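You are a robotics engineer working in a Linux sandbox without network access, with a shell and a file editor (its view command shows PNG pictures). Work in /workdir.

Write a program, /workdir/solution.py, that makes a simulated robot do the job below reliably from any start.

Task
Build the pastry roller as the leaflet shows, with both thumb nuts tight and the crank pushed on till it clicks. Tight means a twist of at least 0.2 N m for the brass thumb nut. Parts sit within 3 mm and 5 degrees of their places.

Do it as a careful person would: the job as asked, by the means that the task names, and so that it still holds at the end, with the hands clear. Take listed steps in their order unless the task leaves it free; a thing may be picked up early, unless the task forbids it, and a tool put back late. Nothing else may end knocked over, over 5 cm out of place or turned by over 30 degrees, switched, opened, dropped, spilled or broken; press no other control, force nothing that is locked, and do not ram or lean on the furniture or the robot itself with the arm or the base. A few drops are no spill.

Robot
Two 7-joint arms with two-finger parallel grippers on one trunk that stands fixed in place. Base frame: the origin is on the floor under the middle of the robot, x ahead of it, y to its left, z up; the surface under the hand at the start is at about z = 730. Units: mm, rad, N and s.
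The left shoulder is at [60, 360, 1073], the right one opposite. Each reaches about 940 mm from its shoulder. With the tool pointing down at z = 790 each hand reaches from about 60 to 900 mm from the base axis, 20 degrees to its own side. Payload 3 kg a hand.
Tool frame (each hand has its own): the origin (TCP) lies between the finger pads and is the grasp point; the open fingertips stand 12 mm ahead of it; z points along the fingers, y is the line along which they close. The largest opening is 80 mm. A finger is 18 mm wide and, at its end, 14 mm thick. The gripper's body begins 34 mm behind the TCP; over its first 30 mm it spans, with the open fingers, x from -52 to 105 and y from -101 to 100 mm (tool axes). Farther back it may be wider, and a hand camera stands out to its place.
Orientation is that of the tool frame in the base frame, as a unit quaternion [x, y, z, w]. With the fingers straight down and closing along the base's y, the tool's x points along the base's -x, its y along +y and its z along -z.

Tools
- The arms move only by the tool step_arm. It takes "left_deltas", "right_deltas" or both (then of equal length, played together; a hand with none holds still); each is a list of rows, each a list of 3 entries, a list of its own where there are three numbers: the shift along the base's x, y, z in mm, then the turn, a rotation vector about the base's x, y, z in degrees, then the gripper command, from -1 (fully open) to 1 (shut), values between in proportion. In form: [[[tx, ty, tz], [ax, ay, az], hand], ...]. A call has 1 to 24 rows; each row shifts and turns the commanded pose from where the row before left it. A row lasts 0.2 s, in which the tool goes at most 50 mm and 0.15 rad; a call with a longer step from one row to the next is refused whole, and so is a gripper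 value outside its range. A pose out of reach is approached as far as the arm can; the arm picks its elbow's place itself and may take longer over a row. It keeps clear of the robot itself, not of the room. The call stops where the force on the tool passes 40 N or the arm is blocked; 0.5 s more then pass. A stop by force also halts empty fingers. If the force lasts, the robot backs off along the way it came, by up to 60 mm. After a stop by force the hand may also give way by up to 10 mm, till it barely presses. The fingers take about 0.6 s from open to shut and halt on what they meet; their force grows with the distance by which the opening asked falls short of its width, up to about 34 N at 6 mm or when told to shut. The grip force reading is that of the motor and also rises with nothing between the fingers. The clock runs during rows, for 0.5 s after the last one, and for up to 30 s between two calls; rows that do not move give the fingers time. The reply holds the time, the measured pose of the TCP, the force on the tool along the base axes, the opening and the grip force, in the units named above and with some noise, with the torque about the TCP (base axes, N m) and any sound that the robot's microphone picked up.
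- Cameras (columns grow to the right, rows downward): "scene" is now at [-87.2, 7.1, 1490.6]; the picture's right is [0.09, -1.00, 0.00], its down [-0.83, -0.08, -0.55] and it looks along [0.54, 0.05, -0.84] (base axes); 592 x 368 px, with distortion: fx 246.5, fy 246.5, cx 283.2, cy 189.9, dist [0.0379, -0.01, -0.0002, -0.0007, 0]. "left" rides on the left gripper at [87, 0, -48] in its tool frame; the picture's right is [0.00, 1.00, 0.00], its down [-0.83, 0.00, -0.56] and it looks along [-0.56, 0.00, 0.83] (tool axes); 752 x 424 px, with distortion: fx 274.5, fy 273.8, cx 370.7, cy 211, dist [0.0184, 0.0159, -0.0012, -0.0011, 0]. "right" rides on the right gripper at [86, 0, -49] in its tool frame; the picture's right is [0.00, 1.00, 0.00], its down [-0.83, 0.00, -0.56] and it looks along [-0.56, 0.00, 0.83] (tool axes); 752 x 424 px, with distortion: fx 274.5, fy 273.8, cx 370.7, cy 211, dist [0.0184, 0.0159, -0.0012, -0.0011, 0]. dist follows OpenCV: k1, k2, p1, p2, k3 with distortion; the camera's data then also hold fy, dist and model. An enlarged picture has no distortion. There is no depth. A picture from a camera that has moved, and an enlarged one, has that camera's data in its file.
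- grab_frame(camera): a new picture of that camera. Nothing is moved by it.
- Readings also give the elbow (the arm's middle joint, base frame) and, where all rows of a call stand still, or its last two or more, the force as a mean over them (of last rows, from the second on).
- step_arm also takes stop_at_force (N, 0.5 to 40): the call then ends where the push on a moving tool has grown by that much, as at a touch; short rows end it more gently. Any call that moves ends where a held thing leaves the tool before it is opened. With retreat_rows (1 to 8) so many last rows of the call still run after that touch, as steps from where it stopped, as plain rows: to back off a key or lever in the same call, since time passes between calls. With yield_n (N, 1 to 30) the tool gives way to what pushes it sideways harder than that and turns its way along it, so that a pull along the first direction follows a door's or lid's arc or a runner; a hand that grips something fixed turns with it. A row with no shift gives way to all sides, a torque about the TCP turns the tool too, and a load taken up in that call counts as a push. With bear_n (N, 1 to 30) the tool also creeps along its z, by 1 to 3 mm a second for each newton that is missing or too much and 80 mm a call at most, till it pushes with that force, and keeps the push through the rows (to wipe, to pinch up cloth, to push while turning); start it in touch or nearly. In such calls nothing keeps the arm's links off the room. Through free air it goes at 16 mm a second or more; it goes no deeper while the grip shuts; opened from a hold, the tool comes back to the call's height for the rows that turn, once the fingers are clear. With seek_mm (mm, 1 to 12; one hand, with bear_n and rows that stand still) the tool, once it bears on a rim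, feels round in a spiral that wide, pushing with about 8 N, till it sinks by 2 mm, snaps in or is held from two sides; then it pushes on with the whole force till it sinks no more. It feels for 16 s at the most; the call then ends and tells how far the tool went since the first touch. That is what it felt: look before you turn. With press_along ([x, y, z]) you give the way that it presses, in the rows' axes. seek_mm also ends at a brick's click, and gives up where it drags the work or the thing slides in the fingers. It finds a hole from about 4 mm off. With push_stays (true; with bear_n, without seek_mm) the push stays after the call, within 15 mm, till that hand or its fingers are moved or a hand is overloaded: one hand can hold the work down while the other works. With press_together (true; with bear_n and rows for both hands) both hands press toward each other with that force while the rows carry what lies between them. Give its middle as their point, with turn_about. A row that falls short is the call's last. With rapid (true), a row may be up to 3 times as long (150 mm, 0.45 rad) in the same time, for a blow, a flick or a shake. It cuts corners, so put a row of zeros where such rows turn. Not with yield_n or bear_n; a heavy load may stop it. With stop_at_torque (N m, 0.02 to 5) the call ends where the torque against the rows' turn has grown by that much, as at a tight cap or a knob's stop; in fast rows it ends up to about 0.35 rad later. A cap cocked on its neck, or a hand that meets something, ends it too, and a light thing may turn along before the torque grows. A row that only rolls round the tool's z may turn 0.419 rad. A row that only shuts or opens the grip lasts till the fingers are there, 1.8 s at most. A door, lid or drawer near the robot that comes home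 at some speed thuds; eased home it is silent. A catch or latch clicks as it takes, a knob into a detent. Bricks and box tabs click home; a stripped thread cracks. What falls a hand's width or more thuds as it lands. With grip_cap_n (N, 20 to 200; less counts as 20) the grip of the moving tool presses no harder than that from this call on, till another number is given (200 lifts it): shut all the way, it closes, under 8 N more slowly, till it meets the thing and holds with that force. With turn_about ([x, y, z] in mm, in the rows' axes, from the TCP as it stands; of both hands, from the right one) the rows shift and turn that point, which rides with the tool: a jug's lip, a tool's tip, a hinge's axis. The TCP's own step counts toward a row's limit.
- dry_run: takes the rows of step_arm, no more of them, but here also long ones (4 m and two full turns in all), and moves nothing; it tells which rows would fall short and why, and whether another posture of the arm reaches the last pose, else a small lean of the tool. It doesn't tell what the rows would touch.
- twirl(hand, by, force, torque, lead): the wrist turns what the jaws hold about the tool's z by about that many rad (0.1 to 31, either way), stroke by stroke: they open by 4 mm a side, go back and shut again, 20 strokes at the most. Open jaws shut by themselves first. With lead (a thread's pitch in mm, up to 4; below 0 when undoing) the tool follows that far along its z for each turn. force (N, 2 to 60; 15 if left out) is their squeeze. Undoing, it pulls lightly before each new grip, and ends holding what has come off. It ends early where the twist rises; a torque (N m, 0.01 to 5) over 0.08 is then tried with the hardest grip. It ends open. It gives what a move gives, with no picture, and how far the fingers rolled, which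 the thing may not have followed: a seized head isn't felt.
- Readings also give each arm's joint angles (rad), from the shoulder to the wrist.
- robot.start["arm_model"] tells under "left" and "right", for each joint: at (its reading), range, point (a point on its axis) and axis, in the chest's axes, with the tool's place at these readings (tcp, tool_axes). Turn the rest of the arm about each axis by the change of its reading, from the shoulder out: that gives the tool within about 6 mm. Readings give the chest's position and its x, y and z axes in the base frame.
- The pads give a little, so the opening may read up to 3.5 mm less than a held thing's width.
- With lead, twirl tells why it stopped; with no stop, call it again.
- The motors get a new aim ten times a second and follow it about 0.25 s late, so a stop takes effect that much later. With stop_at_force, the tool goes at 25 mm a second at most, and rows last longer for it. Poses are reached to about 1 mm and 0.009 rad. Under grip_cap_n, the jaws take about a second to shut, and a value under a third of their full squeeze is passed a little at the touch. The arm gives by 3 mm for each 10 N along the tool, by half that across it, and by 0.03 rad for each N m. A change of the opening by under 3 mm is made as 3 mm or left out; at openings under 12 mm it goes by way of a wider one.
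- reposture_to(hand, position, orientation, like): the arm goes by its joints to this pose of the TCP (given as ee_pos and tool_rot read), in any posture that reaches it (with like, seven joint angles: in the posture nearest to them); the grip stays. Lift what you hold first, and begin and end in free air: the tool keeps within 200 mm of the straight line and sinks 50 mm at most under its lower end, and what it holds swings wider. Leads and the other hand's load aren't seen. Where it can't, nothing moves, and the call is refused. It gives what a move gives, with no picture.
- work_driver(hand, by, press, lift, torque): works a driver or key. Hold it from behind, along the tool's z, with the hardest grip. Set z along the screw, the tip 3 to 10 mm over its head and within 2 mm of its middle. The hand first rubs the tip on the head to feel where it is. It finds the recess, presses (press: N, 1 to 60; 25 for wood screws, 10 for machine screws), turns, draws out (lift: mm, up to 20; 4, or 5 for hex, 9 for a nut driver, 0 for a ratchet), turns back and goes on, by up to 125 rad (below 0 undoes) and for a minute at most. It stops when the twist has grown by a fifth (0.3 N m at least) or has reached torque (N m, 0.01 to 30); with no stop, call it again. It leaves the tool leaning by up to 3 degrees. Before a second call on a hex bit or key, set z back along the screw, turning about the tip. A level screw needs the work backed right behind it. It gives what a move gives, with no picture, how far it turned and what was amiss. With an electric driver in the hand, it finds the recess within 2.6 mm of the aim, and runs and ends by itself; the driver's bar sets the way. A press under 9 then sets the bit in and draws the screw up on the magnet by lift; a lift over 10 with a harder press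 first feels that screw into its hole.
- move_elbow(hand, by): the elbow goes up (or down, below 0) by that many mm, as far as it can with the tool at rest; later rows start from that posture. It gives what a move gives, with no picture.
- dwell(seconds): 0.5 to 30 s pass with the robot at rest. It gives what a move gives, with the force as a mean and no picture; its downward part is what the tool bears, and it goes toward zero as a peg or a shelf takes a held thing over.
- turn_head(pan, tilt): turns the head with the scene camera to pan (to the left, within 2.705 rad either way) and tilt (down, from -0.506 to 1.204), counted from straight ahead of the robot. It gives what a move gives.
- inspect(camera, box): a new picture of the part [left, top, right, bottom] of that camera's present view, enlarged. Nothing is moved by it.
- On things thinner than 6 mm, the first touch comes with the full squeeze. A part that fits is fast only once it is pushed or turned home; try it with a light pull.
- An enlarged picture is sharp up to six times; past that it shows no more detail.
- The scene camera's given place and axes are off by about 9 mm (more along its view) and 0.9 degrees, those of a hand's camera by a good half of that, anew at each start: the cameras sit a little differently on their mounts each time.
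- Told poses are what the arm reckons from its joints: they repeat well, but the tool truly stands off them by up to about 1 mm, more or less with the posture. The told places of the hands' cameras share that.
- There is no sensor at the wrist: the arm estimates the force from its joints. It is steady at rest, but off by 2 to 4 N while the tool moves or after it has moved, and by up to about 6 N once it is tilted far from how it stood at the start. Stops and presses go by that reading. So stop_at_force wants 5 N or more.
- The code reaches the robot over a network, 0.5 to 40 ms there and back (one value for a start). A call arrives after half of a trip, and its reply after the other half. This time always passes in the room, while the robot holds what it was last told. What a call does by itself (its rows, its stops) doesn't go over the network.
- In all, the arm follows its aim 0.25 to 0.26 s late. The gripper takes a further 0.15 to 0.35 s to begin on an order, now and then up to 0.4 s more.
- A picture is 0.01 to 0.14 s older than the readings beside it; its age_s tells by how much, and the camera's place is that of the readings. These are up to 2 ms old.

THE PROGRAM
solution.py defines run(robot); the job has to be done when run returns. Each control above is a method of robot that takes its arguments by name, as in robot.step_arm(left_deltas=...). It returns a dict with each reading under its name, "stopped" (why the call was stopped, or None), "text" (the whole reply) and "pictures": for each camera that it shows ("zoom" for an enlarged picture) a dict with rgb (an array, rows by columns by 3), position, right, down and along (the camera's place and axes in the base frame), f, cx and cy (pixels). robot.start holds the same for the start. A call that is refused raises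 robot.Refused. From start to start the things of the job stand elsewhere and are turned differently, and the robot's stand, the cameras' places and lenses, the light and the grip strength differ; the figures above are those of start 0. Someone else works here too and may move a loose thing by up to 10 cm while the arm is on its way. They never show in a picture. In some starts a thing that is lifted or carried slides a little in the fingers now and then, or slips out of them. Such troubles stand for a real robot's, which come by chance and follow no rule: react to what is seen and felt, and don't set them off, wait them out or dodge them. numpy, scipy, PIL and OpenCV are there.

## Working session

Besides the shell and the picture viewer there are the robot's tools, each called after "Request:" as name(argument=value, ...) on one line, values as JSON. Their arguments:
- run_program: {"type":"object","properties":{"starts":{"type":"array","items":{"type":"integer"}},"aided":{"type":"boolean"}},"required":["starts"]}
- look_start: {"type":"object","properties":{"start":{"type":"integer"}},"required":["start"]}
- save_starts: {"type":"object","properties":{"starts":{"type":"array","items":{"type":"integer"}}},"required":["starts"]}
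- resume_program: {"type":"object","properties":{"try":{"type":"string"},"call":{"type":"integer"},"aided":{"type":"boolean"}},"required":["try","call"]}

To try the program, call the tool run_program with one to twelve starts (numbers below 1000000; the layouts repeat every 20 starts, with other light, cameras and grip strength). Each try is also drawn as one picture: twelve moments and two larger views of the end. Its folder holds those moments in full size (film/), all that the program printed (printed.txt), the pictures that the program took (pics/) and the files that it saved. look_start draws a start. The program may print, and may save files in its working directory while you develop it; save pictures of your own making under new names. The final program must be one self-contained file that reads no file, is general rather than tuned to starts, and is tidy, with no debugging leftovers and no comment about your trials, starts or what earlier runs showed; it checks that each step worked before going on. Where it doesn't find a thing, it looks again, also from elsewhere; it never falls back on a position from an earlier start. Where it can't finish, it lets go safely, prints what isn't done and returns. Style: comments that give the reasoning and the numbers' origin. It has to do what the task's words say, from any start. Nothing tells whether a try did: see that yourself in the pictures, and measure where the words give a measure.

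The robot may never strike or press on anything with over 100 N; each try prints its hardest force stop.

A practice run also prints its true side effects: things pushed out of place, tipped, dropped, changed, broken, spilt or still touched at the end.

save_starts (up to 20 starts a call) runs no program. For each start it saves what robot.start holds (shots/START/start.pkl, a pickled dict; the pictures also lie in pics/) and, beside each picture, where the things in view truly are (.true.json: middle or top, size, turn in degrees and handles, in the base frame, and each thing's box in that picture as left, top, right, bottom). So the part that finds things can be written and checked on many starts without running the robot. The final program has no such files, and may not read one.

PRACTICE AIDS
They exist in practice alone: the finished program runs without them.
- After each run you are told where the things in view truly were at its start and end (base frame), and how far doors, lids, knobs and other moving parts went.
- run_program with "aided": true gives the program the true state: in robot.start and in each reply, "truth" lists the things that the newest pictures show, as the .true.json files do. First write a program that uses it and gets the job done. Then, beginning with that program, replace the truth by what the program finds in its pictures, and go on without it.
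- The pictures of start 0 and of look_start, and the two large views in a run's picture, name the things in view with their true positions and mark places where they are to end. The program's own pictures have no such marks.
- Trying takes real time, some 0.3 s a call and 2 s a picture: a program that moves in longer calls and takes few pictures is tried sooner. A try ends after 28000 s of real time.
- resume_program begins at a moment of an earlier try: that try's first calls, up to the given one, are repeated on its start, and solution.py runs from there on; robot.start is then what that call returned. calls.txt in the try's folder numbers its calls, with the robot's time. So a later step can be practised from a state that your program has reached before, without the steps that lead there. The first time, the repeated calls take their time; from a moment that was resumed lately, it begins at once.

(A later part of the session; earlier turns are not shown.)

```bash
cd /workdir; python3 -c "
import json,pickle
for i in range(20):
    T={}
    for c in ['scene','left','right']:
      for x in json.load(open(f'shots/{i}/pics/000_{c}.true.json'))['things']: T[(x['name'],tuple(x['centre']))]=x
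    t=list(T.values())
    s=pickle.load(open(f'shots/{i}/start.pkl','rb'))
    print('---',i,s['left_ee_pos'],s['right_ee_pos'],s['left_tool_rot'],s['chest position'],s.get('head pan, tilt'), s['pictures']['scene']['position'],s['pictures']['scene']['f'],s['pictures']['scene']['rgb'].shape,s['pictures']['left']['f'],s['pictures']['left']['rgb'].shape,s['pictures']['left']['dist'])
    print('; '.join(f\"{x['name'].split()[0][:3]+x['name'].split()[-1][:3]} {int(x['centre'][0])},{int(x['centre'][1])},{int(x['centre'][2])} y{int(x['yaw'])} t{int(x['tilt'])}\" for x in t))
"
```

```text
--- 0 [543.6, 141.2, 1004.6] [531.0, -224.3, 1044.6] [0.0, 1.0, 0.0, 0.0] [0.0, -0.1, 1073.2] [0.093, 0.991] [ -87.2    7.1 1490.6] 246.5 (368, 592, 3) 274.5 (424, 752, 3) [ 0.0184  0.0159 -0.0012 -0.0011  0.    ]
broblo 572,-419,744 y104 t0; broblo 464,-395,744 y107 t0; whiblo 290,104,759 y147 t0; whiblo 322,1,759 y-59 t0; blablo 262,-101,751 y158 t0; blablo 534,-108,751 y-175 t0; woorol 511,312,758 y180 t90; sterol 421,301,758 y180 t90; redpla 303,296,750 y45 t0; branut 336,-110,748 y73 t0; branut 529,6,748 y-50 t0; rolcra 321,-291,749 y0 t90; rolbas 425,57,806 y-90 t0; rollea 696,-39,863 y-90 t0; greboa 395,37,737 y-90 t0
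--- 1 [528.9, 169.4, 1039.5] [459.3, -256.0, 1048.0] [-0.001, 1.0, 0.0, 0.0] [0.0, -0.0, 1073.0] None [ 212.6  699.5 1366.5] 420.2 (368, 592, 3) 274.5 (424, 752, 3) [ 0.0184  0.0159 -0.0012 -0.0011  0.    ]
broblo 500,-149,752 y-96 t0; broblo 362,-189,752 y-126 t0; whiblo 467,-425,757 y-168 t13; whiblo 387,-35,759 y154 t0; blablo 344,-113,751 y58 t0; blablo 654,-369,751 y-48 t0; woorol 611,262,758 y-180 t90; sterol 521,251,758 y180 t90; redpla 388,246,750 y137 t0; branut 534,-398,748 y-144 t0; branut 386,-244,748 y-1 t0; rolcra 422,-341,749 y0 t90; rolbas 525,7,806 y-90 t0; greboa 495,-13,737 y-90 t0; rollea 791,63,863 y-91 t0
--- 2 [573.5, 208.7, 1057.2] [536.5, -237.4, 1067.0] [0.001, 1.0, 0.0, -0.001] [-0.1, 0.0, 1073.1] None [ 248.8   -6.7 1812.9] 454.7 (368, 592, 3) 274.5 (424, 752, 3) [ 0.0184  0.0159 -0.0012 -0.0011  0.    ]
broblo 637,-223,752 y-79 t0; broblo 331,-295,752 y-44 t0; whiblo 597,-370,759 y-73 t0; whiblo 372,-54,759 y-67 t0; blablo 494,-136,751 y122 t0; blablo 489,-452,743 y-151 t0; woorol 611,262,758 y-180 t90; sterol 521,251,758 y180 t90; redpla 388,304,750 y-127 t0; branut 601,-125,748 y128 t0; branut 396,-134,748 y-29 t0; rolcra 422,-341,749 y0 t90; rollea 805,45,863 y-88 t0; rolbas 525,7,806 y-90 t0; greboa 495,-13,737 y-90 t0
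--- 3 [568.2, 215.5, 1089.0] [588.5, -267.7, 999.3] [-0.001, 1.0, 0.0, -0.001] [-0.2, 0.0, 1072.9] None [  63.3  -17.7 1782.6] 415.5 (368, 592, 3) 274.5 (424, 752, 3) [ 0.0184  0.0159 -0.0012 -0.0011  0.    ]
broblo 381,33,752 y-176 t0; broblo 562,-100,752 y-61 t0; whiblo 375,135,759 y5 t0; whiblo 273,-34,757 y66 t13; blablo 495,-98,751 y-178 t0; blablo 294,-95,751 y95 t0; woorol 561,312,758 y180 t90; sterol 471,301,758 y180 t90; redpla 317,294,750 y-81 t0; branut 603,-257,748 y124 t0; branut 575,-316,748 y131 t0; rolcra 371,-291,749 y0 t90; rollea 766,-3,863 y-93 t0; rolbas 475,57,806 y-90 t0; greboa 445,37,737 y-90 t0
--- 4 [554.8, 178.8, 1084.6] [517.4, -300.8, 1046.4] [0.0, 1.0, 0.0, 0.0] [-0.1, -0.1, 1072.9] None [ 174.8  -46.3 1768.7] 513.8 (368, 592, 3) 274.5 (424, 752, 3) [ 0.0184  0.0159 -0.0012 -0.0011  0.    ]
broblo 545,-9,752 y148 t0; broblo 579,-284,749 y-30 t14; whiblo 241,-228,759 y-160 t0; whiblo 400,-376,759 y22 t0; blablo 459,-299,751 y119 t0; blablo 414,-219,751 y-79 t0; woorol 511,262,758 y180 t90; sterol 421,251,758 y180 t90; redpla 292,174,750 y-19 t0; branut 357,-149,748 y35 t0; branut 247,-387,748 y-150 t0; rolcra 321,-341,749 y0 t90; rollea 718,26,863 y-86 t0; rolbas 425,7,806 y-90 t0; greboa 395,-13,737 y-90 t0
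--- 5 [503.3, 150.3, 995.0] [486.3, -250.8, 996.4] [0.002, 1.0, 0.001, 0.0] [-0.1, 0.0, 1073.0] None [ -20.5  877.9 1641. ] 513.8 (368, 592, 3) 274.5 (424, 752, 3) [ 0.0184  0.0159 -0.0012 -0.0011  0.    ]
broblo 443,18,752 y179 t0; broblo 372,-116,752 y40 t0; whiblo 654,-293,759 y-127 t0; whiblo 627,-111,759 y142 t0; blablo 337,69,751 y132 t0; blablo 598,-377,749 y25 t11; woorol 611,312,758 y180 t90; sterol 521,301,758 y180 t90; redpla 340,235,750 y103 t0; branut 513,-407,740 y-39 t0; branut 357,-245,748 y-85 t0; rolcra 421,-291,749 y0 t90; rolbas 525,57,806 y-90 t0; greboa 495,37,737 y-90 t0; rollea 806,46,863 y-94 t0
--- 6 [582.8, 168.4, 1044.4] [525.0, -269.3, 1085.9] [0.0, 1.0, 0.0, 0.0] [-0.0, 0.2, 1072.9] None [  92.5   15.  1755.9] 513.8 (368, 592, 3) 274.5 (424, 752, 3) [ 0.0184  0.0159 -0.0012 -0.0011  0.    ]
broblo 579,-314,749 y91 t11; broblo 338,-93,752 y6 t0; whiblo 573,-379,757 y-147 t12; whiblo 526,-209,759 y15 t0; blablo 232,-64,751 y124 t0; blablo 380,-412,751 y119 t0; woorol 511,262,758 y180 t90; sterol 421,251,758 y180 t90; redpla 279,179,750 y-26 t0; branut 396,-137,748 y-61 t0; branut 503,-313,748 y99 t0; rolcra 321,-341,749 y0 t90; rollea 716,40,863 y-94 t0; rolbas 425,7,806 y-90 t0; greboa 395,-13,737 y-90 t0
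--- 7 [482.3, 53.1, 1006.0] [540.2, -400.9, 1044.0] [0.001, 1.0, 0.0, 0.0] [0.2, 0.2, 1073.0] [-0.089, 1.019] [ -89.2   -6.7 1488.5] 290.7 (368, 592, 3) 274.5 (424, 752, 3) [ 0.0184  0.0159 -0.0012 -0.0011  0.    ]
broblo 517,-449,752 y20 t0; broblo 392,-360,752 y-7 t0; whiblo 302,25,759 y54 t0; whiblo 429,-255,759 y-158 t0; blablo 267,-453,751 y76 t0; blablo 518,-58,751 y31 t0; woorol 511,212,758 y180 t90; sterol 421,201,758 y180 t90; redpla 298,164,750 y46 t0; branut 320,-224,748 y72 t0; branut 235,-183,748 y42 t0; rolcra 321,-391,749 y0 t90; rolbas 425,-43,806 y-90 t0; greboa 395,-63,737 y-90 t0; rollea 729,-44,863 y-96 t0
--- 8 [627.6, 180.3, 988.1] [544.2, -402.4, 987.7] [0.0, 1.0, -0.001, 0.001] [0.1, 0.0, 1072.9] None [ 189.1  -75.3 1759.2] 513.8 (368, 592, 3) 274.5 (424, 752, 3) [ 0.0184  0.0159 -0.0012 -0.0011  0.    ]
broblo 455,-111,752 y-90 t0; broblo 357,-421,750 y-37 t14; whiblo 547,-130,759 y-148 t0; whiblo 552,-219,759 y-34 t0; blablo 291,-222,751 y-11 t0; blablo 596,-43,751 y-171 t0; woorol 561,262,758 y180 t90; sterol 471,251,758 y180 t90; redpla 317,188,750 y-61 t0; branut 534,-388,748 y174 t0; branut 388,-222,748 y120 t0; rolcra 371,-341,749 y0 t90; rollea 776,20,863 y-88 t0; rolbas 475,7,806 y-90 t0; greboa 445,-13,737 y-90 t0
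--- 9 [493.7, 215.0, 998.0] [465.1, -234.2, 1079.9] [-0.001, 1.0, 0.0, 0.0] [-0.1, -0.0, 1072.9] None [ 342.6  191.  1795.3] 479.7 (368, 592, 3) 274.5 (424, 752, 3) [ 0.0184  0.0159 -0.0012 -0.0011  0.    ]
broblo 564,-208,752 y-150 t0; broblo 821,-264,751 y-131 t16; whiblo 780,-40,759 y76 t0; whiblo 500,-122,759 y-156 t0; blablo 677,-74,751 y-58 t0; blablo 722,-368,750 y53 t18; woorol 761,312,758 y-180 t90; sterol 671,301,758 y180 t90; redpla 548,36,750 y-83 t0; branut 489,-297,748 y-92 t0; branut 837,-342,743 y93 t90; rolcra 572,-291,749 y0 t90; rolbas 675,57,806 y-90 t0; greboa 645,37,737 y-90 t0
--- 10 [524.5, 221.0, 1043.0] [492.8, -243.8, 1090.4] [0.0, 1.0, 0.0, 0.0] [0.0, 0.1, 1073.1] None [ 188.1  463.6 2075.8] 513.8 (368, 592, 3) 274.5 (424, 752, 3) [ 0.0184  0.0159 -0.0012 -0.0011  0.    ]
broblo 469,39,752 y-1 t0; broblo 485,-211,752 y-67 t0; whiblo 655,-200,759 y-4 t0; whiblo 398,-231,759 y98 t0; blablo 563,-107,751 y-102 t0; blablo 575,-309,751 y101 t0; woorol 661,312,758 y-180 t90; sterol 571,301,758 y180 t90; redpla 389,179,750 y-80 t0; branut 391,-317,748 y11 t0; branut 357,-171,743 y-90 t90; rolcra 472,-291,749 y0 t90; rolbas 575,57,806 y-90 t0; greboa 545,37,737 y-90 t0; rollea 863,130,863 y-90 t0
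--- 11 [621.6, 191.4, 1017.7] [471.0, -236.1, 1058.8] [0.001, 1.0, 0.0, 0.0] [-0.1, 0.0, 1073.1] None [ 333.1  241.6 1813.6] 481.1 (368, 592, 3) 274.5 (424, 752, 3) [ 0.0184  0.0159 -0.0012 -0.0011  0.    ]
broblo 736,-87,752 y-38 t0; broblo 722,-6,752 y45 t0; whiblo 608,-401,759 y87 t0; whiblo 497,-152,759 y160 t0; blablo 424,-35,749 y65 t13; blablo 608,-332,751 y-56 t0; woorol 711,262,758 y180 t90; sterol 621,251,758 y180 t90; redpla 495,329,750 y-112 t0; branut 435,-312,748 y52 t0; branut 758,-362,748 y-20 t0; rolcra 521,-341,749 y0 t90; rolbas 625,7,806 y-90 t0; greboa 595,-13,737 y-90 t0; rollea 908,-63,863 y-88 t0
--- 12 [501.3, 151.5, 1087.5] [492.0, -228.3, 1004.0] [0.0, 1.0, 0.0, 0.001] [-0.0, -0.1, 1072.9] None [  -5.8  -43.7 1796.5] 444.0 (368, 592, 3) 274.5 (424, 752, 3) [ 0.0184  0.0159 -0.0012 -0.0011  0.    ]
broblo 456,-246,752 y-101 t0; broblo 287,-116,752 y82 t0; whiblo 513,-409,751 y88 t0; whiblo 266,-50,759 y-164 t0; blablo 361,-161,751 y111 t0; blablo 204,-121,739 y173 t90; woorol 511,312,758 y180 t90; sterol 421,301,758 y180 t90; redpla 253,223,750 y-101 t0; branut 241,-227,748 y170 t0; branut 530,-36,748 y-135 t0; rolcra 321,-291,749 y0 t90; rolbas 425,57,806 y-90 t0; rollea 714,22,863 y-93 t0; greboa 395,37,737 y-90 t0
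--- 13 [662.0, 147.1, 1000.5] [613.6, -283.3, 1033.7] [0.002, 1.0, 0.001, 0.001] [-0.0, -0.0, 1072.8] None [ 215.1  715.  1413.2] 465.8 (368, 592, 3) 274.5 (424, 752, 3) [ 0.0184  0.0159 -0.0012 -0.0011  0.    ]
broblo 476,-141,752 y142 t0; broblo 595,-141,752 y177 t0; whiblo 609,-15,759 y173 t0; whiblo 386,-125,759 y79 t0; blablo 659,-328,751 y58 t0; blablo 659,-424,749 y-140 t13; woorol 611,262,758 y-180 t90; sterol 521,251,758 y180 t90; redpla 358,45,750 y79 t0; branut 605,-247,748 y-167 t0; branut 501,-255,748 y90 t0; rolcra 422,-341,749 y0 t90; rollea 811,37,863 y-95 t0; rolbas 525,7,806 y-90 t0; greboa 495,-13,737 y-90 t0
--- 14 [406.6, 52.4, 1064.4] [516.8, -404.5, 1055.5] [0.001, 1.0, 0.0, 0.0] [-0.1, 0.0, 1073.2] None [-280.7  432.8 1387.8] 513.8 (368, 592, 3) 274.5 (424, 752, 3) [ 0.0184  0.0159 -0.0012 -0.0011  0.    ]
broblo 286,-130,752 y-54 t0; broblo 473,-205,752 y14 t0; whiblo 452,-461,759 y-81 t0; whiblo 220,-195,757 y119 t13; blablo 302,-284,751 y-151 t0; blablo 523,-154,751 y-28 t0; woorol 511,212,758 y-180 t90; sterol 421,201,758 y180 t90; redpla 269,37,750 y81 t0; branut 478,-386,748 y46 t0; branut 415,-299,748 y-159 t0; rolcra 322,-391,749 y0 t90; rolbas 425,-43,806 y-90 t0; greboa 395,-63,737 y-90 t0; rollea 686,-144,863 y-88 t0
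--- 15 [668.9, 195.6, 992.0] [458.9, -314.2, 983.7] [0.0, 1.0, 0.0, 0.0] [0.0, -0.0, 1073.1] None [ 320.4   55.6 1775.9] 462.5 (368, 592, 3) 274.5 (424, 752, 3) [ 0.0184  0.0159 -0.0012 -0.0011  0.    ]
broblo 627,86,752 y50 t0; broblo 369,-483,744 y68 t0; whiblo 428,23,759 y-22 t0; whiblo 625,-249,759 y-63 t0; blablo 352,-56,751 y27 t0; blablo 568,-255,751 y168 t0; woorol 611,212,758 y180 t90; sterol 521,201,758 y180 t90; redpla 403,160,750 y46 t0; branut 559,-400,748 y-105 t0; branut 432,-83,748 y145 t0; rolcra 421,-391,749 y0 t90; rollea 818,-62,863 y-98 t0; greboa 495,-63,737 y-90 t0; rolbas 525,-43,806 y-90 t0
--- 16 [409.0, 37.3, 1060.1] [498.6, -440.4, 997.2] [0.0, 1.0, 0.0, 0.001] [0.0, 0.1, 1073.1] None [ 143.6  105.7 1804.9] 513.8 (368, 592, 3) 274.5 (424, 752, 3) [ 0.0184  0.0159 -0.0012 -0.0011  0.    ]
broblo 587,-445,744 y172 t0; broblo 314,-141,752 y-157 t0; whiblo 261,-286,756 y48 t13; whiblo 353,-437,755 y-166 t9; blablo 375,84,751 y-37 t0; blablo 484,-139,751 y-169 t0; woorol 561,262,758 y-180 t90; sterol 471,251,758 y180 t90; redpla 349,193,750 y28 t0; branut 546,-276,748 y32 t0; branut 415,-262,748 y113 t0; rolcra 372,-341,749 y0 t90; rolbas 475,7,806 y-90 t0; greboa 445,-13,737 y-90 t0; rollea 760,16,863 y-89 t0
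--- 17 [534.2, 75.2, 990.0] [423.2, -358.3, 1031.5] [0.0, 1.0, 0.0, 0.001] [0.2, -0.1, 1073.0] None [ 170.2 -216.2 1801. ] 513.8 (368, 592, 3) 274.5 (424, 752, 3) [ 0.0184  0.0159 -0.0012 -0.0011  0.    ]
broblo 234,-308,752 y-27 t0; broblo 513,-168,752 y106 t0; whiblo 383,-480,756 y-48 t12; whiblo 522,-81,759 y180 t0; blablo 506,-253,751 y73 t0; blablo 429,-184,751 y5 t0; woorol 511,212,758 y-180 t90; sterol 421,201,758 y180 t90; redpla 299,253,750 y165 t0; branut 346,-261,748 y-85 t0; branut 559,-356,748 y-66 t0; rolcra 322,-391,749 y0 t90; rollea 721,-20,863 y-80 t0; rolbas 425,-43,806 y-90 t0; greboa 395,-63,737 y-90 t0
--- 18 [593.7, 210.6, 993.1] [595.2, -207.3, 1010.7] [-0.001, 1.0, 0.0, 0.0] [-0.1, 0.1, 1073.0] None [  22.3   21.1 1822. ] 512.6 (368, 592, 3) 274.5 (424, 752, 3) [ 0.0184  0.0159 -0.0012 -0.0011  0.    ]
broblo 316,67,752 y82 t0; broblo 627,-237,750 y103 t12; whiblo 569,-223,759 y1 t0; whiblo 389,-56,759 y10 t0; blablo 283,-270,751 y156 t0; blablo 589,-103,751 y71 t0; woorol 561,312,758 y180 t90; sterol 471,301,758 y180 t90; redpla 367,380,750 y108 t0; branut 634,-342,743 y-92 t90; branut 437,-337,748 y95 t0; rolcra 371,-291,749 y0 t90; rollea 749,86,863 y-93 t0; rolbas 475,57,806 y-90 t0; greboa 445,37,737 y-90 t0
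--- 19 [526.1, 129.1, 990.9] [560.4, -265.3, 1077.7] [0.0, 1.0, 0.0, 0.0] [-0.1, -0.1, 1072.8] None [ 302.4  110.5 1777.4] 496.6 (368, 592, 3) 274.5 (424, 752, 3) [ 0.0184  0.0159 -0.0012 -0.0011  0.    ]
broblo 482,-76,752 y-139 t0; broblo 526,-446,739 y-66 t90; whiblo 412,-263,756 y-135 t13; whiblo 722,-391,759 y-79 t0; blablo 432,-158,751 y18 t0; blablo 726,-196,751 y-118 t0; woorol 711,262,758 y180 t90; sterol 621,251,758 y180 t90; redpla 422,264,750 y93 t14; branut 561,-143,748 y144 t0; branut 600,-344,748 y-26 t0; rolcra 521,-341,749 y0 t90; rolbas 625,7,806 y-90 t0; greboa 595,-13,737 y-90 t0; rollea 899,14,863 y-87 t0
```

```bash
cd /workdir; cat > solution.py <<'EOF'
import numpy as np, pickle
from PIL import Image
def run(robot):
    print([m for m in dir(robot) if not m.startswith('_')])
    print(robot.start.get('truth'))
    # hands out of the way
    r=robot.step_arm(left_deltas=[[[-20,30,15],[0,0,0],-1]]*8, right_deltas=[[[-20,-25,10],[0,0,0],-1]]*8)
    print(r['text'])
    print({k:(v if k!='pictures' else list(v)) for k,v in r.items()})
    r=robot.grab_frame(camera='scene')
    print(r['text'])
    for b in ([250,68,378,160],[255,80,320,125],[310,80,375,125],[255,115,320,160],[310,115,375,160]):
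        r=robot.inspect(camera='scene',box=b)
        print(r['text'], {a:(b if a!='rgb' else b.shape) for a,b in r['pictures']['zoom'].items()})
EOF
```

```text
(no output)
```

Request:
run_program(starts=[0], aided=true)

```text
start 0: the program ran to its end; ended at 2 s after 7 calls; force stops 0; side effects: none; picture: runs/002_start0/film.png
truly, at the start (base frame, mm): bronze seat block middle [572.0, -419.0, 744.0], turned 104.0 degrees; bronze seat block middle [464.0, -395.0, 744.0], turned 107.0 degrees; white spacer block middle [290.0, 104.0, 759.0], turned 147.0 degrees; white spacer block middle [322.0, 1.0, 759.0], turned -59.0 degrees; black cover block middle [262.0, -101.0, 751.0], turned 158.0 degrees; black cover block middle [534.0, -108.0, 751.0], turned -175.0 degrees; wooden roller middle [511.0, 312.0, 758.0], turned 180.0 degrees; steel drive roller middle [421.0, 301.0, 758.0], turned 180.0 degrees; red top plate middle [303.0, 296.0, 750.0], turned 45.0 degrees; brass thumb nut middle [336.0, -110.0, 748.0], turned 73.0 degrees; brass thumb nut middle [529.0, 6.0, 748.0], turned -50.0 degrees; roller crank middle [321.0, -291.0, 749.0], turned 0.0 degrees; roller base middle [425.0, 57.0, 806.0], turned -90.0 degrees; roller leaflet middle [696.0, -39.0, 863.0], turned -90.0 degrees; green prep board middle [395.0, 37.0, 737.0], turned -90.0 degrees
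truly, at the end (base frame, mm): bronze seat block middle [572.0, -419.0, 744.0], turned 104.0 degrees; bronze seat block middle [464.0, -395.0, 744.0], turned 107.0 degrees; white spacer block middle [290.0, 104.0, 759.0], turned 147.0 degrees; white spacer block middle [322.0, 1.0, 759.0], turned -59.0 degrees; black cover block middle [262.0, -101.0, 751.0], turned 158.0 degrees; black cover block middle [534.0, -108.0, 751.0], turned -175.0 degrees; wooden roller middle [511.0, 312.0, 758.0], turned 180.0 degrees; steel drive roller middle [421.0, 301.0, 758.0], turned 180.0 degrees; red top plate middle [303.0, 296.0, 750.0], turned 45.0 degrees; brass thumb nut middle [336.0, -110.0, 748.0], turned 73.0 degrees; brass thumb nut middle [529.0, 6.0, 748.0], turned -50.0 degrees; roller crank middle [321.0, -291.0, 749.0], turned 0.0 degrees
51.0], 'size': [18.0, 58.0, 26.0], 'yaw': -175.0, 'tilt': 0, 'foot_top_z': [738.0, 764.0]}, {'name': 'wooden roller', 'centre': [511.0, 312.0, 758.0], 'size': [40.0, 40.0, 166.0], 'yaw': 180.0, 'tilt': 90, 'foot_top_z': [737.0, 779.0]}, {'name': 'steel drive roller', 'centre': [421.0, 301.0, 758.0], 'size': [40.0, 40.0, 187.0], 'yaw': 180.0, 'tilt': 90, 'foot_top_z': [737.0, 779.0]}, {'name': 'red top plate', 'centre': [303.0, 296.0, 750.0], 'size': [162.0, 58.0, 24.0], 'yaw': 45.0, 'tilt': 0, 'foot_top_z': [738.0, 762.0]}, {'name': 'brass thumb nut', 'centre': [336.0, -110.0, 748.0], 'size': [26.0, 26.0, 20.0], 'yaw': 73.0, 'tilt': 0, 'foot_top_z': [738.0, 758.0]}, {'name': 'brass thumb nut', 'centre': [529.0, 6.0, 748.0], 'size': [26.0, 26.0, 20.0], 'yaw': -50.0, 'tilt': 0, 'foot_top_z': [738.0, 758.0]}, {'name': 'roller crank', 'centre': [321.0, -291.0, 749.0], 'size': [75.0, 22.0, 66.0], 'yaw': 0.0, 'tilt': 90, 'foot_top_z':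 [738.0, 760.0]}], 'pictures': []}
taken
4.10 times; it has an f, cx and cy of its own {'position': array([ -87.3,    7.1, 1490.6]), 'right': array([ 0.0917, -0.9958,  0.    ]), 'down': array([-0.8336, -0.0768, -0.547 ]), 'along': array([ 0.5447,  0.0502, -0.8372]), 'f': 1010.1, 'cx': 170.4, 'cy': 495.1, 'age_s': 0.036, 'rgb': (373, 592, 3)}
8.41 times; it has an f, cx and cy of its own {'position': array([ -87.6,    7.1, 1490.6]), 'right': array([ 0.0917, -0.9958,  0.    ]), 'down': array([-0.8336, -0.0768, -0.5471]), 'along': array([ 0.5448,  0.0501, -0.8371]), 'f': 2072.6, 'cx': 259.9, 'cy': 917.0, 'age_s': 0.042, 'rgb': (373, 592, 3)}
8.36 times; it has an f, cx and cy of its own {'position': array([ -87.6,    7.1, 1490.6]), 'right': array([ 0.0917, -0.9958,  0.    ]), 'down': array([-0.8336, -0.0768, -0.5471]), 'along': array([ 0.5448,  0.0501, -0.8371]), 'f': 2061.1, 'cx': -196.9, 'cy': 912.0, 'age_s': 0.039, 'rgb': (373, 592, 3)}
8.33 times; it has an f, cx and cy of its own {'position': array([ -87.5,    7.1, 1490.6]), 'right': array([ 0.0917, -0.9958,  0.    ]), 'down': array([-0.8336, -0.0768, -0.547 ]), 'along': array([ 0.5447,  0.0501, -0.8371]), 'f': 2053.5, 'cx': 260.3, 'cy': 621.7, 'age_s': 0.045, 'rgb': (373, 592, 3)}
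8.32 times; it has an f, cx and cy of its own {'position': array([ -87.2,    7.1, 1490.6]), 'right': array([ 0.0917, -0.9958,  0.    ]), 'down': array([-0.8337, -0.0768, -0.5469]), 'along': array([ 0.5446,  0.0501, -0.8372]), 'f': 2049.8, 'cx': -195.2, 'cy': 620.5, 'age_s': 0.052, 'rgb': (373, 592, 3)}
```

```bash
cd /workdir; ls -R runs/002_start0; cut -c1-900 runs/002_start0/printed.txt; cat runs/002_start0/calls.txt | cut -c1-300
```

```text
runs/002_start0:
calls.txt
film
film.png
pics
printed.txt
solution.py

runs/002_start0/film:
00_0s.png
01_0s.png
02_0s.png
03_2s.png
04_2s.png
05_2s.png
06_2s.png
07_2s.png
08_2s.png
09_2s.png
10_2s.png
11_2s.png

runs/002_start0/pics:
000_left.json
000_left.png
000_right.json
000_right.png
000_scene.json
000_scene.png
002_scene.json
002_scene.png
003_zoom.json
003_zoom.png
004_zoom.json
004_zoom.png
005_zoom.json
005_zoom.png
006_zoom.json
006_zoom.png
007_zoom.json
007_zoom.png
['Refused', 'start']
[{'name': 'bronze seat block', 'centre': [572.0, -419.0, 744.0], 'size': [18.0, 58.0, 28.0], 'yaw': 104.0, 'tilt': 0, 'foot_top_z': [730.0, 758.0]}, {'name': 'bronze seat block', 'centre': [464.0, -395.0, 744.0], 'size': [18.0, 58.0, 28.0], 'yaw': 107.0, 'tilt': 0, 'foot_top_z': [730.0, 758.0]}, {'name': 'white spacer block', 'centre': [290.0, 104.0, 759.0], 'size': [18.0, 58.0, 42.0], 'yaw': 147.0, 'tilt': 0, 'foot_top_z': [738.0, 779.0]}, {'name': 'white spacer block', 'centre': [322.0, 1.0, 759.0], 'size': [18.0, 58.0, 42.0], 'yaw': -59.0, 'tilt': 0, 'foot_top_z': [738.0, 779.0]}, {'name': 'black cover block', 'centre': [262.0, -101.0, 751.0], 'size': [18.0, 58.0, 26.0], 'yaw': 158.0, 'tilt': 0, 'foot_top_z': [738.0, 764.0]}, {'name': 'black cover block', 'centre': [534.0, -108.0, 751.0], 'size': [18.0, 58.0, 26.0], 'yaw': -175.0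, 'tilt': 0, 'foot_top_z': [738.0, 764.0]}, {'name': 'wo
clock: 2.2
left_ee_pos: [384.0, 381.1, 1123.9]
left_tool_rot: [0.001, 1.0, -0.002, 0.001]
left_ft_force: [-0.1, -2.2, -0.7]
left_wrist_torque: [0.06, -0.27, 0.24]
left_width: 80.0
left_gripper_force: 0.1
left_joint angles: [0.129, -0.763, -0.161, 2.608, -0.112, 1.29, 0.042]
left_elbow: [-96.1, 394.0, 1358.0]
right_ee_pos: [371.3, -424.2, 1123.9]
right_tool_rot: [0.0, 1.0, 0.002, 0.001]
right_ft_force: [-1.7, 0.9, 0.9]
right_wrist_torque: [-0.1, -0.17, 0.27]
right_width: 80.0
right_gripper_force: 0.1
right_joint angles: [-0.007, -0.787, -0.162, 2.621, -0.115, 1.302, -0.091]
right_elbow: [-106.9, -371.9, 1354.0]
left joints allow a turn about the tool's z of: [4.538, -3.142]
right joints allow a turn about the tool's z of: [3.316, -4.538]
chest position: [0.4, -0.1, 1073.2]
chest axes: [[1.0, 0.0, -0.0004], [0.0, 1.0, 0.0], [0.0004, 0.0, 1.0]]
head pan, tilt: [0.093, 0.991]
{'stopped': None, 'text': "clock: 2.2\nleft_ee_pos: [384.0, 381.1, 1123.9]\nleft_tool_rot: [0.001, 1.0, -0.002, 0.001]\nleft_ft_force: [-0.1, -2.2, -0.7]\nleft_wrist_torque: [0.06, -0.27, 0.24]\nleft_width: 80.0\nleft_gripper_force: 0.1\nleft_joint angles: [0.129, -0.763, -0.161, 2.608, -0.112, 1.29, 0.042]\nleft_elbow: [-96.1, 394.0, 1358.0]\nright_ee_pos: [371.3, -424.2, 1123.9]\nright_tool_rot: [0.0, 1.0, 0.002, 0.001]\nright_ft_force: [-1.7, 0.9, 0.9]\nright_wrist_torque: [-0.1, -0.17, 0.27]\nright_width: 80.0\nright_gripper_force: 0.1\nright_joint angles: [-0.007, -0.787, -0.162, 2.621, -0.115, 1.302, -0.091]\nright_elbow: [-106.9, -371.9, 1354.0]\nleft joints allow a turn about the tool's z of: [4.538, -3.142]\nright joints allow a turn about the tool's z of: [3.316, -4.538]\nchest position: [0.4, -0.1, 1073.2]\nchest axes: [[1.0, 0.0, -0.0004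], [0.0, 1.0, 0.0], [0.0004, 0.0, 1.0]]
taken
4.10 times; it has an f, cx and cy of its own {'position': array([ -87.3,    7.1, 1490.6]), 'right': array([ 0.0917, -0.9958,  0.    ]), 'down': array([-0.8336, -0.0768, -0.547 ]), 'along': array([ 0.5447,  0.0502, -0.8372]), 'f': 1010.1, 'cx': 170.4, 'cy': 495.1, 'age_s': 0.036, 'rgb': (373, 592, 3)}
8.41 times; it has an f, cx and cy of its own {'position': array([ -87.6,    7.1, 1490.6]), 'right': array([ 0.0917, -0.9958,  0.    ]), 'down': array([-0.8336, -0.0768, -0.5471]), 'along': array([ 0.5448,  0.0501, -0.8371]), 'f': 2072.6, 'cx': 259.9, 'cy': 917.0, 'age_s': 0.042, 'rgb': (373, 592, 3)}
8.36 times; it has an f, cx and cy of its own {'position': array([ -87.6,    7.1, 1490.6]), 'right': array([ 0.0917, -0.9958,  0.    ]), 'down': array([-0.8336, -0.0768, -0.5471]), 'along': array([ 0.5448,  0.0501, -0.8371]), 'f': 2061.1, 'cx': -196.9, 'cy': 912.0, 'age_s': 0.039, 'rgb': (373, 592, 3)}
8.33 times; it has an f, cx and cy of its own {'position': array([ -87.5,    7.1, 1490.6]), 'right': array([ 0.0917, -0.9958,  0.    ]), 'down': array([-0.8336, -0.0768, -0.547 ]), 'along': array([ 0.5447,  0.0501, -0.8371]), 'f': 2053.5, 'cx': 260.3, 'cy': 621.7, 'age_s': 0.045, 'rgb': (373, 592, 3)}
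8.32 times; it has an f, cx and cy of its own {'position': array([ -87.2,    7.1, 1490.6]), 'right': array([ 0.0917, -0.9958,  0.    ]), 'down': array([-0.8337, -0.0768, -0.5469]), 'along': array([ 0.5446,  0.0501, -0.8372]), 'f': 2049.8, 'cx': -195.2, 'cy': 620.5, 'age_s': 0.052, 'rgb': (373, 592, 3)}
1 2.2 s step_arm
2 2.2 s grab_frame
3 2.2 s inspect
4 2.3 s inspect
5 2.3 s inspect
6 2.3 s inspect
7 2.4 s inspect
```

View /workdir/runs/002_start0/film.png

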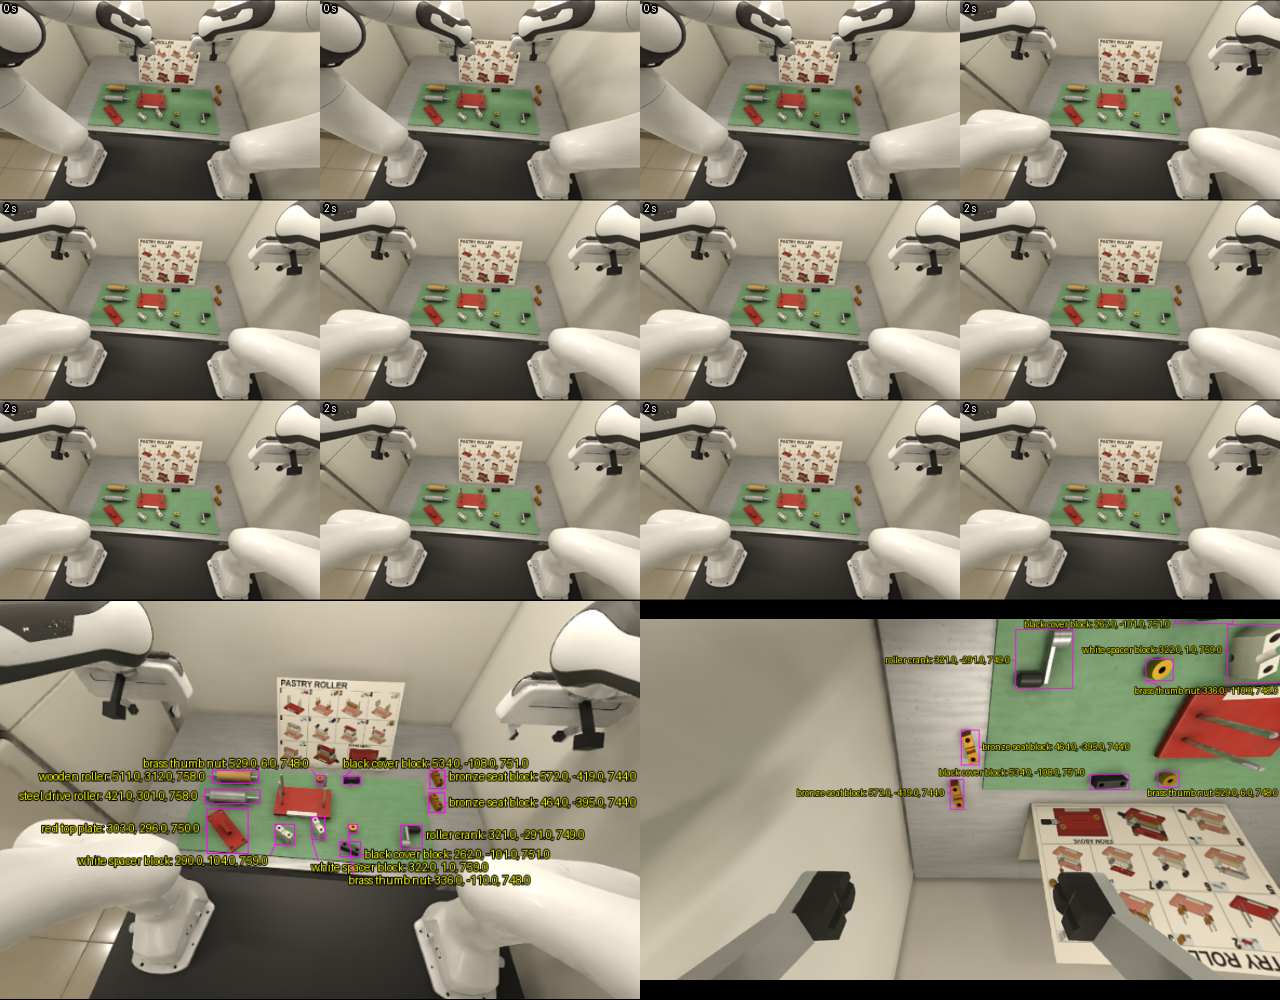

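```bash
cd /workdir; python3 -c "
from PIL import Image
W=Image.new('RGB',(1776,1120))
for i in range(4):
    im=Image.open(f'runs/002_start0/pics/00{4+i}_zoom.png').resize((888,560),Image.LANCZOS)
    W.paste(im,((i%2)*888,(i//2)*560))
W.save('/tmp/a.png')
"
```

```text
(no output)
```

View /tmp/a.png

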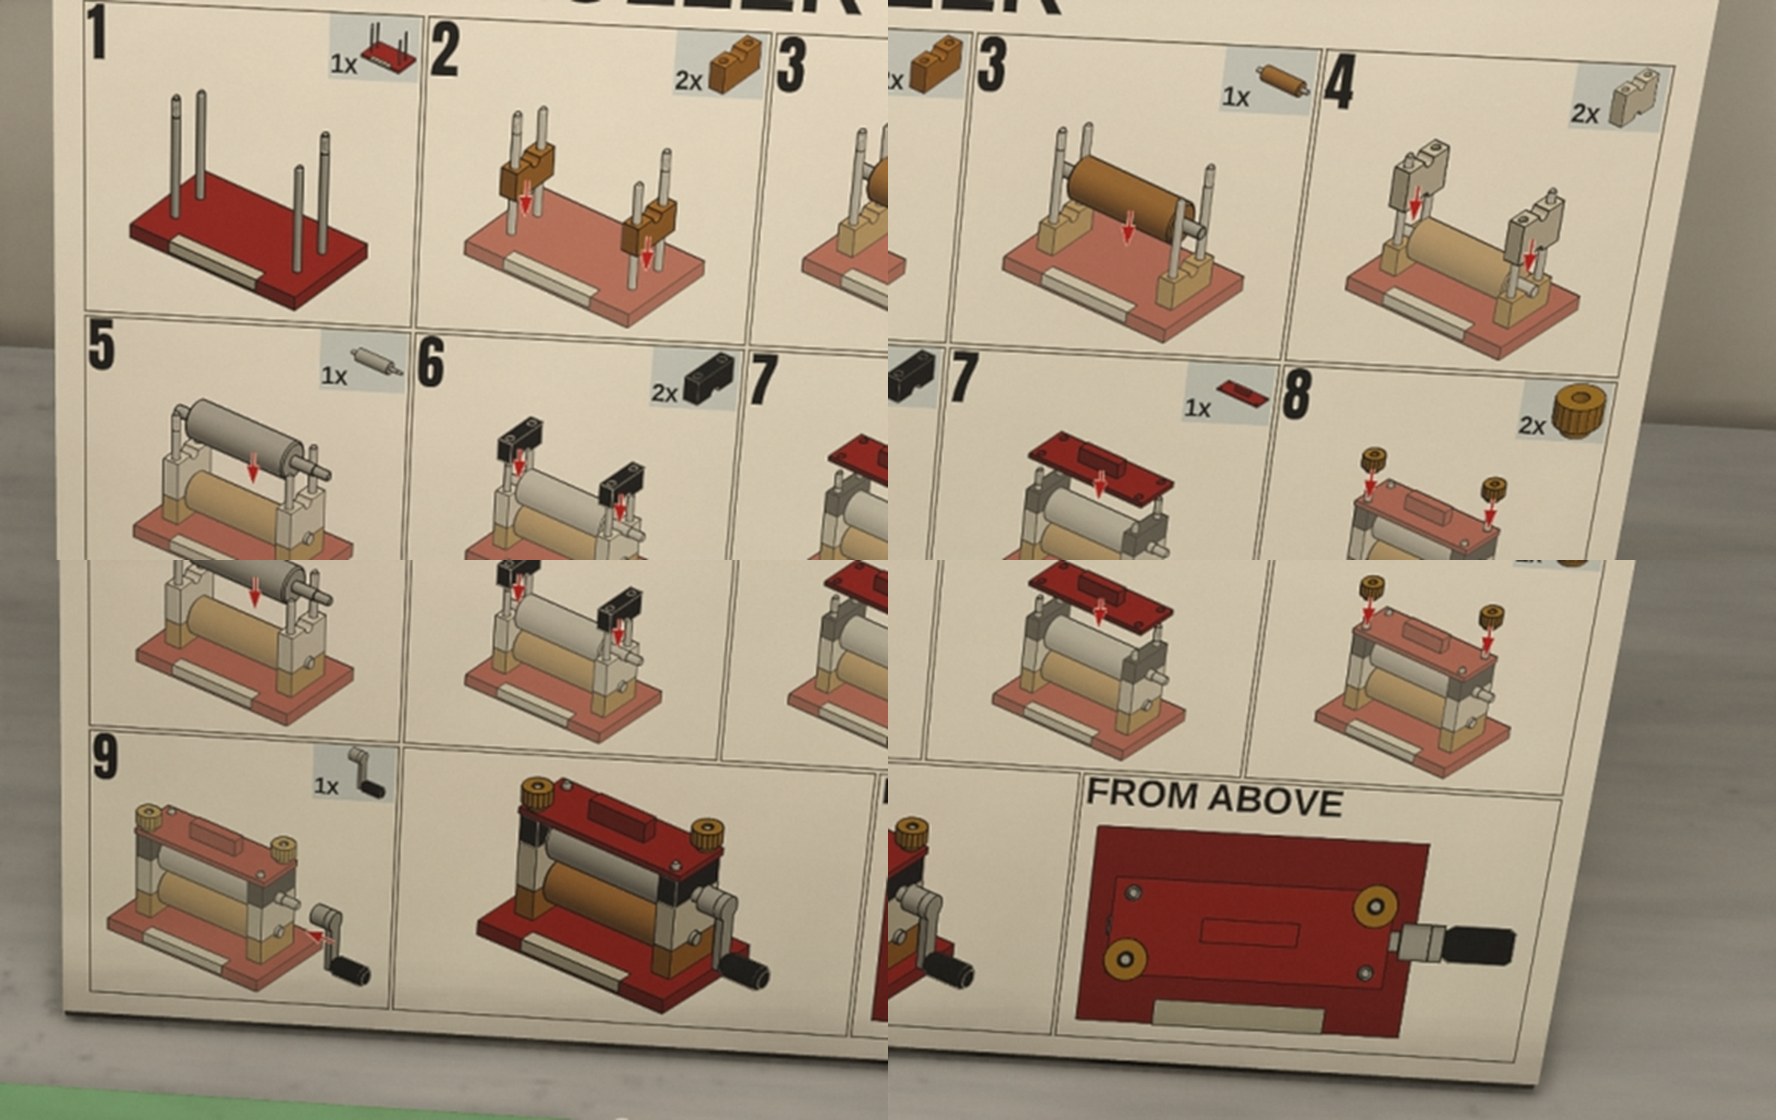

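```bash
mkdir -p /workdir/dev && cd /workdir && cat > dev/h0.py <<'EOF'
import numpy as np, pickle, math
from scipy.spatial.transform import Rotation as Rot
def Rz(a): return Rot.from_euler('z',a,degrees=True).as_matrix()
def Ry(a): return Rot.from_euler('y',a,degrees=True).as_matrix()
def Rx(a): return Rot.from_euler('x',a,degrees=True).as_matrix()
DOWN=np.diag([-1.,1,-1])
CAM=np.array([87,0,-48.]); AL=np.array([-0.563,0,0.8265])
class B:
    def __init__(s,robot):
        s.r=robot; s.last=robot.start; s.grip={'left':-1,'right':-1}; s.log=[]
    def pose(s,h):
        return np.array(s.last[h+'_ee_pos']),Rot.from_quat(s.last[h+'_tool_rot']).as_matrix()
    def move(s,h,p,R,grip=None,step=40,**kw):
        p0,R0=s.pose(h)
        if grip is not None: s.grip[h]=grip
        rv=Rot.from_matrix(R@R0.T).as_rotvec(); d=np.array(p)-p0
        n=int(max(1,math.ceil(np.linalg.norm(d)/step),math.ceil(np.linalg.norm(rv)/0.14)))
        rows=[[(d/n).tolist(),np.degrees(rv/n).tolist(),s.grip[h]]]*n
        for i in range(0,n,24):
            s.last=s.r.step_arm(**{h+'_deltas':rows[i:i+24]},**kw)
            if s.last['stopped']: print('STOP',s.last['stopped']); break
        p1,R1=s.pose(h)
        print('move',h,np.round(p,1),'err',np.round(p1-p,1),np.round(np.degrees(Rot.from_matrix(R1@R.T).as_rotvec()),2),s.last[h+'_ft_force'],s.last[h+'_width'])
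        return s.last
    def aim(s,h,t,R,dist):
        p=np.array(t)-R@(CAM+AL*dist)
        s.move(h,p,R)
    def zoom(s,h,z,c=(370.7,211)):
        w,hh=376/z,212/z
        return s.r.inspect(camera=h,box=[c[0]-w,c[1]-hh,c[0]+w,c[1]+hh])['pictures']['zoom']
EOF
cat dev/h0.py - > solution.py <<'EOF'
def run(robot):
    b=B(robot)
    b.move('left',[400,400,1050],DOWN)
    h='right'
    # crank, from several sides
    b.move(h,[330,-290,950],DOWN)
    b.aim(h,[321,-291,749],DOWN,200); b.zoom(h,2.5)
    b.aim(h,[321,-291,749],Ry(34)@DOWN,230); b.zoom(h,3)
    b.move(h,[330,-240,900],DOWN)
    b.aim(h,[295,-270,749],Rz(-90)@Ry(-25)@DOWN,220); b.zoom(h,4)
    b.move(h,[330,-240,950],DOWN)
    b.aim(h,[336,-110,748],DOWN,200); b.zoom(h,6)
    b.aim(h,[336,-110,748],Ry(-30)@DOWN,230); b.zoom(h,6)
    b.move(h,[330,-240,950],DOWN)
    b.aim(h,[464,-395,744],Rz(17)@Ry(0)@DOWN,200); b.zoom(h,4)
    b.aim(h,[464,-395,744],Rz(90)@Ry(-20)@DOWN,220); b.zoom(h,4)
    b.move(h,[400,-240,980],DOWN)
    b.aim(h,[425,-13,860],DOWN,200); b.zoom(h,5)
    b.aim(h,[425,-13,860],Rz(90)@Ry(-45)@DOWN,220); b.zoom(h,5);b.zoom(h,1.5)
    b.move(h,[400,-240,980],DOWN)
    h='left'
    b.aim(h,[421,230,758],DOWN,200); b.zoom(h,4); b.zoom(h,1.3)
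    b.move(h,[421,150,980],DOWN)
    b.aim(h,[421,215,758],Rz(60)@Ry(0)@DOWN,300); b.zoom(h,6)
    b.move(h,[300,200,980],DOWN)
    b.aim(h,[303,296,750],DOWN,230); b.zoom(h,2)
    b.aim(h,[290,104,759],Rz(40)@DOWN,230); b.zoom(h,5)
EOF
```

```text
(no output)
```

Request:
run_program(starts=[0], aided=true)

```text
start 0: the program ran to its end; ended at 41 s after 37 calls; force stops 0; side effects: none; picture: runs/003_start0/film.png
truly, at the start (base frame, mm): bronze seat block middle [572.0, -419.0, 744.0], turned 104.0 degrees; bronze seat block middle [464.0, -395.0, 744.0], turned 107.0 degrees; white spacer block middle [290.0, 104.0, 759.0], turned 147.0 degrees; white spacer block middle [322.0, 1.0, 759.0], turned -59.0 degrees; black cover block middle [262.0, -101.0, 751.0], turned 158.0 degrees; black cover block middle [534.0, -108.0, 751.0], turned -175.0 degrees; wooden roller middle [511.0, 312.0, 758.0], turned 180.0 degrees; steel drive roller middle [421.0, 301.0, 758.0], turned 180.0 degrees; red top plate middle [303.0, 296.0, 750.0], turned 45.0 degrees; brass thumb nut middle [336.0, -110.0, 748.0], turned 73.0 degrees; brass thumb nut middle [529.0, 6.0, 748.0], turned -50.0 degrees; roller crank middle [321.0, -291.0, 749.0], turned 0.0 degrees; roller base middle [425.0, 57.0, 806.0], turned -90.0 degrees; roller leaflet middle [696.0, -39.0, 863.0], turned -90.0 degrees; green prep board middle [395.0, 37.0, 737.0], turned -90.0 degrees
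truly, at the end (base frame, mm): bronze seat block middle [572.0, -419.0, 744.0], turned 104.0 degrees; bronze seat block middle [464.0, -395.0, 744.0], turned 107.0 degrees; white spacer block middle [290.0, 104.0, 759.0], turned 147.0 degrees; white spacer block middle [322.0, 1.0, 759.0], turned -59.0 degrees; black cover block middle [262.0, -101.0, 751.0], turned 158.0 degrees; black cover block middle [534.0, -108.0, 751.0], turned -175.0 degrees; wooden roller middle [511.0, 312.0, 758.0], turned 180.0 degrees; steel drive roller middle [421.0, 301.0, 758.0], turned 180.0 degrees; red top plate middle [303.0, 296.0, 750.0], turned 45.0 degrees; brass thumb nut middle [336.0, -110.0, 748.0], turned 73.0 degrees; brass thumb nut middle [529.0, 6.0, 748.0], turned -50.0 degrees; roller crank middle [321.0, -291.0, 749.0], turned 0.0 degrees; green prep board middle [395.0, 37.0, 737.0], turned -90.0 degrees; roller base middle [425.0, 57.0, 806.0], turned -90.0 degrees; roller leaflet middle [696.0, -39.0, 863.0], turned -90.0 degrees
move left [ 400  400 1050] err [-0.8  0.3 -0.3] [-0.11 -0.11  0.  ] [0.4, -2.0, 1.3] 80.0
move right [ 330 -290  950] err [-0.7 -1.2 -1.1] [0.11 0.   0.  ] [0.4, 0.9, 1.7] 80.0
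move right [ 295.4 -291.   866.3] err [12.2  0.1 28.2] [0. 0. 0.] [-1.1, 1.1, -0.1] 80.0
move right [ 365.2 -291.   890.6] err [-0.2 -0.1  0.5] [0.07 0.19 0.22] [-1.1, 0.3, -1.1] 80.0
move right [ 330 -240  900] err [0.4 0.3 0. ] [ 0.34 -0.34 -0.34] [0.1, 1.5, 3.1] 80.0
move right [ 295.  -180.   854.7] err [ 0.6  0.8 -0.4] [ 0.09  0.22 -0.13] [-0.3, 0.6, 1.9] 80.0
move right [ 330 -240  950] err [ 0.5 -1.2  0. ] [ 0.11 -0.11  0.11] [-2.0, 0.2, -0.1] 80.0
move right [ 310.4 -110.   865.3] err [-0.2  0.4 -0.5] [-0.46  0.11  0.  ] [0.9, -0.5, 0.7] 80.0
move right [ 228.2 -110.   849.8] err [0.4 0.2 0.5] [ 0.19 -0.38  0.17] [-1.2, 2.5, 1.1] 80.0
move right [ 330 -240  950] err [-85.3 110.6 -84.7] [  0.23 -25.18   0.23] [-1.2, 2.2, 2.0] 80.0
move right [ 439.5 -402.5  861.3] err [-192.7  271.4    3.9] [  3.78 -24.51 -16.5 ] [-1.8, 1.5, 0.1] 80.0
move right [ 464.  -475.4  857.2] err [-214.6  342.5    7.5] [  3.78  -3.61 -89.23] [0.1, 1.6, 1.4] 80.0
move right [ 400 -240  980] err [-141.6  103.4 -108.7] [  0.23 -23.43   0.92] [-0.8, 2.4, 1.3] 80.0
move right [399.4 -13.  977.3] err [ 0.5 -0.2  0.5] [-0.11  0.    0.23] [-0.3, 0.2, 0.5] 80.0
move right [ 425.  -133.7  928.6] err [-0.6 -0.  -0.8] [0.15 0.16 0.24] [0.9, 1.2, 0.4] 80.0
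move right [ 400 -240  980] err [-0.2 -1.2 -0.5] [-0.23  0.11 -0.23] [-2.6, 0.0, 0.5] 80.0
move left [395.4 230.  875.3] err [0.2 0.4 0.3] [0.11 0.11 0.11] [-0.2, -1.8, 1.0] 80.0
move left [421 150 980] err [0.  0.1 0.7] [0.11 0.   0.  ] [-1.0, 1.2, -1.0] 80.0
move left [380.  144.1 958. ] err [ 0.4 -0.2 -0.2] [ 0.16 -0.04  0.  ] [0.5, -0.7, 1.0] 80.0
move left [300 200 980] err [ 0.  -0.2 -0.1] [-0.11  0.23 -0.34] [-0.1, -1.8, 0.2] 80.0
move left [260.5 296.  892.1] err [ 19.6 -46.2  42.5] [-0.23 -0.23 -0.11] [-1.0, -0.5, 0.0] 80.0
move left [257.5  76.7 901.1] err [-0.4 -1.5 -0.1] [-0.08  0.22  0.24] [-0.7, 0.1, 0.4] 80.0
```

```bash
cd /workdir; cat > dev/mont.py <<'EOF'
import sys
from PIL import Image, ImageDraw
# usage: mont.py cols width out files...
cols=int(sys.argv[1]); w=int(sys.argv[2]); out=sys.argv[3]; fs=sys.argv[4:]
ims=[Image.open(f).convert('RGB') for f in fs]
h=max(int(i.height*w/i.width) for i in ims)
W=Image.new('RGB',(cols*w,h*((len(ims)+cols-1)//cols)))
for k,(f,i) in enumerate(zip(fs,ims)):
    i=i.resize((w,int(i.height*w/i.width)),Image.LANCZOS)
    d=ImageDraw.Draw(i); t='/'.join(f.split('/')[-3::2]) if f.count('/')>1 else f
    d.rectangle([0,0,6*len(t)+4,12],fill=(0,0,0)); d.text((2,0),t,fill=(255,255,0))
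    W.paste(i,((k%cols)*w,(k//cols)*h))
W.save(out)
EOF
ls runs/003_start0/pics/*.png | wc -l; ls runs/003_start0/pics/*.png | xargs -n1 basename | tr '\n' ' '; python3 dev/mont.py 3 620 /tmp/a.png runs/003_start0/pics/*zoom.png
```

```text
18
000_left.png 000_right.png 000_scene.png 005_zoom.png 007_zoom.png 011_zoom.png 014_zoom.png 017_zoom.png 020_zoom.png 022_zoom.png 025_zoom.png 028_zoom.png 029_zoom.png 033_zoom.png 034_zoom.png 037_zoom.png 041_zoom.png 043_zoom.png 
```

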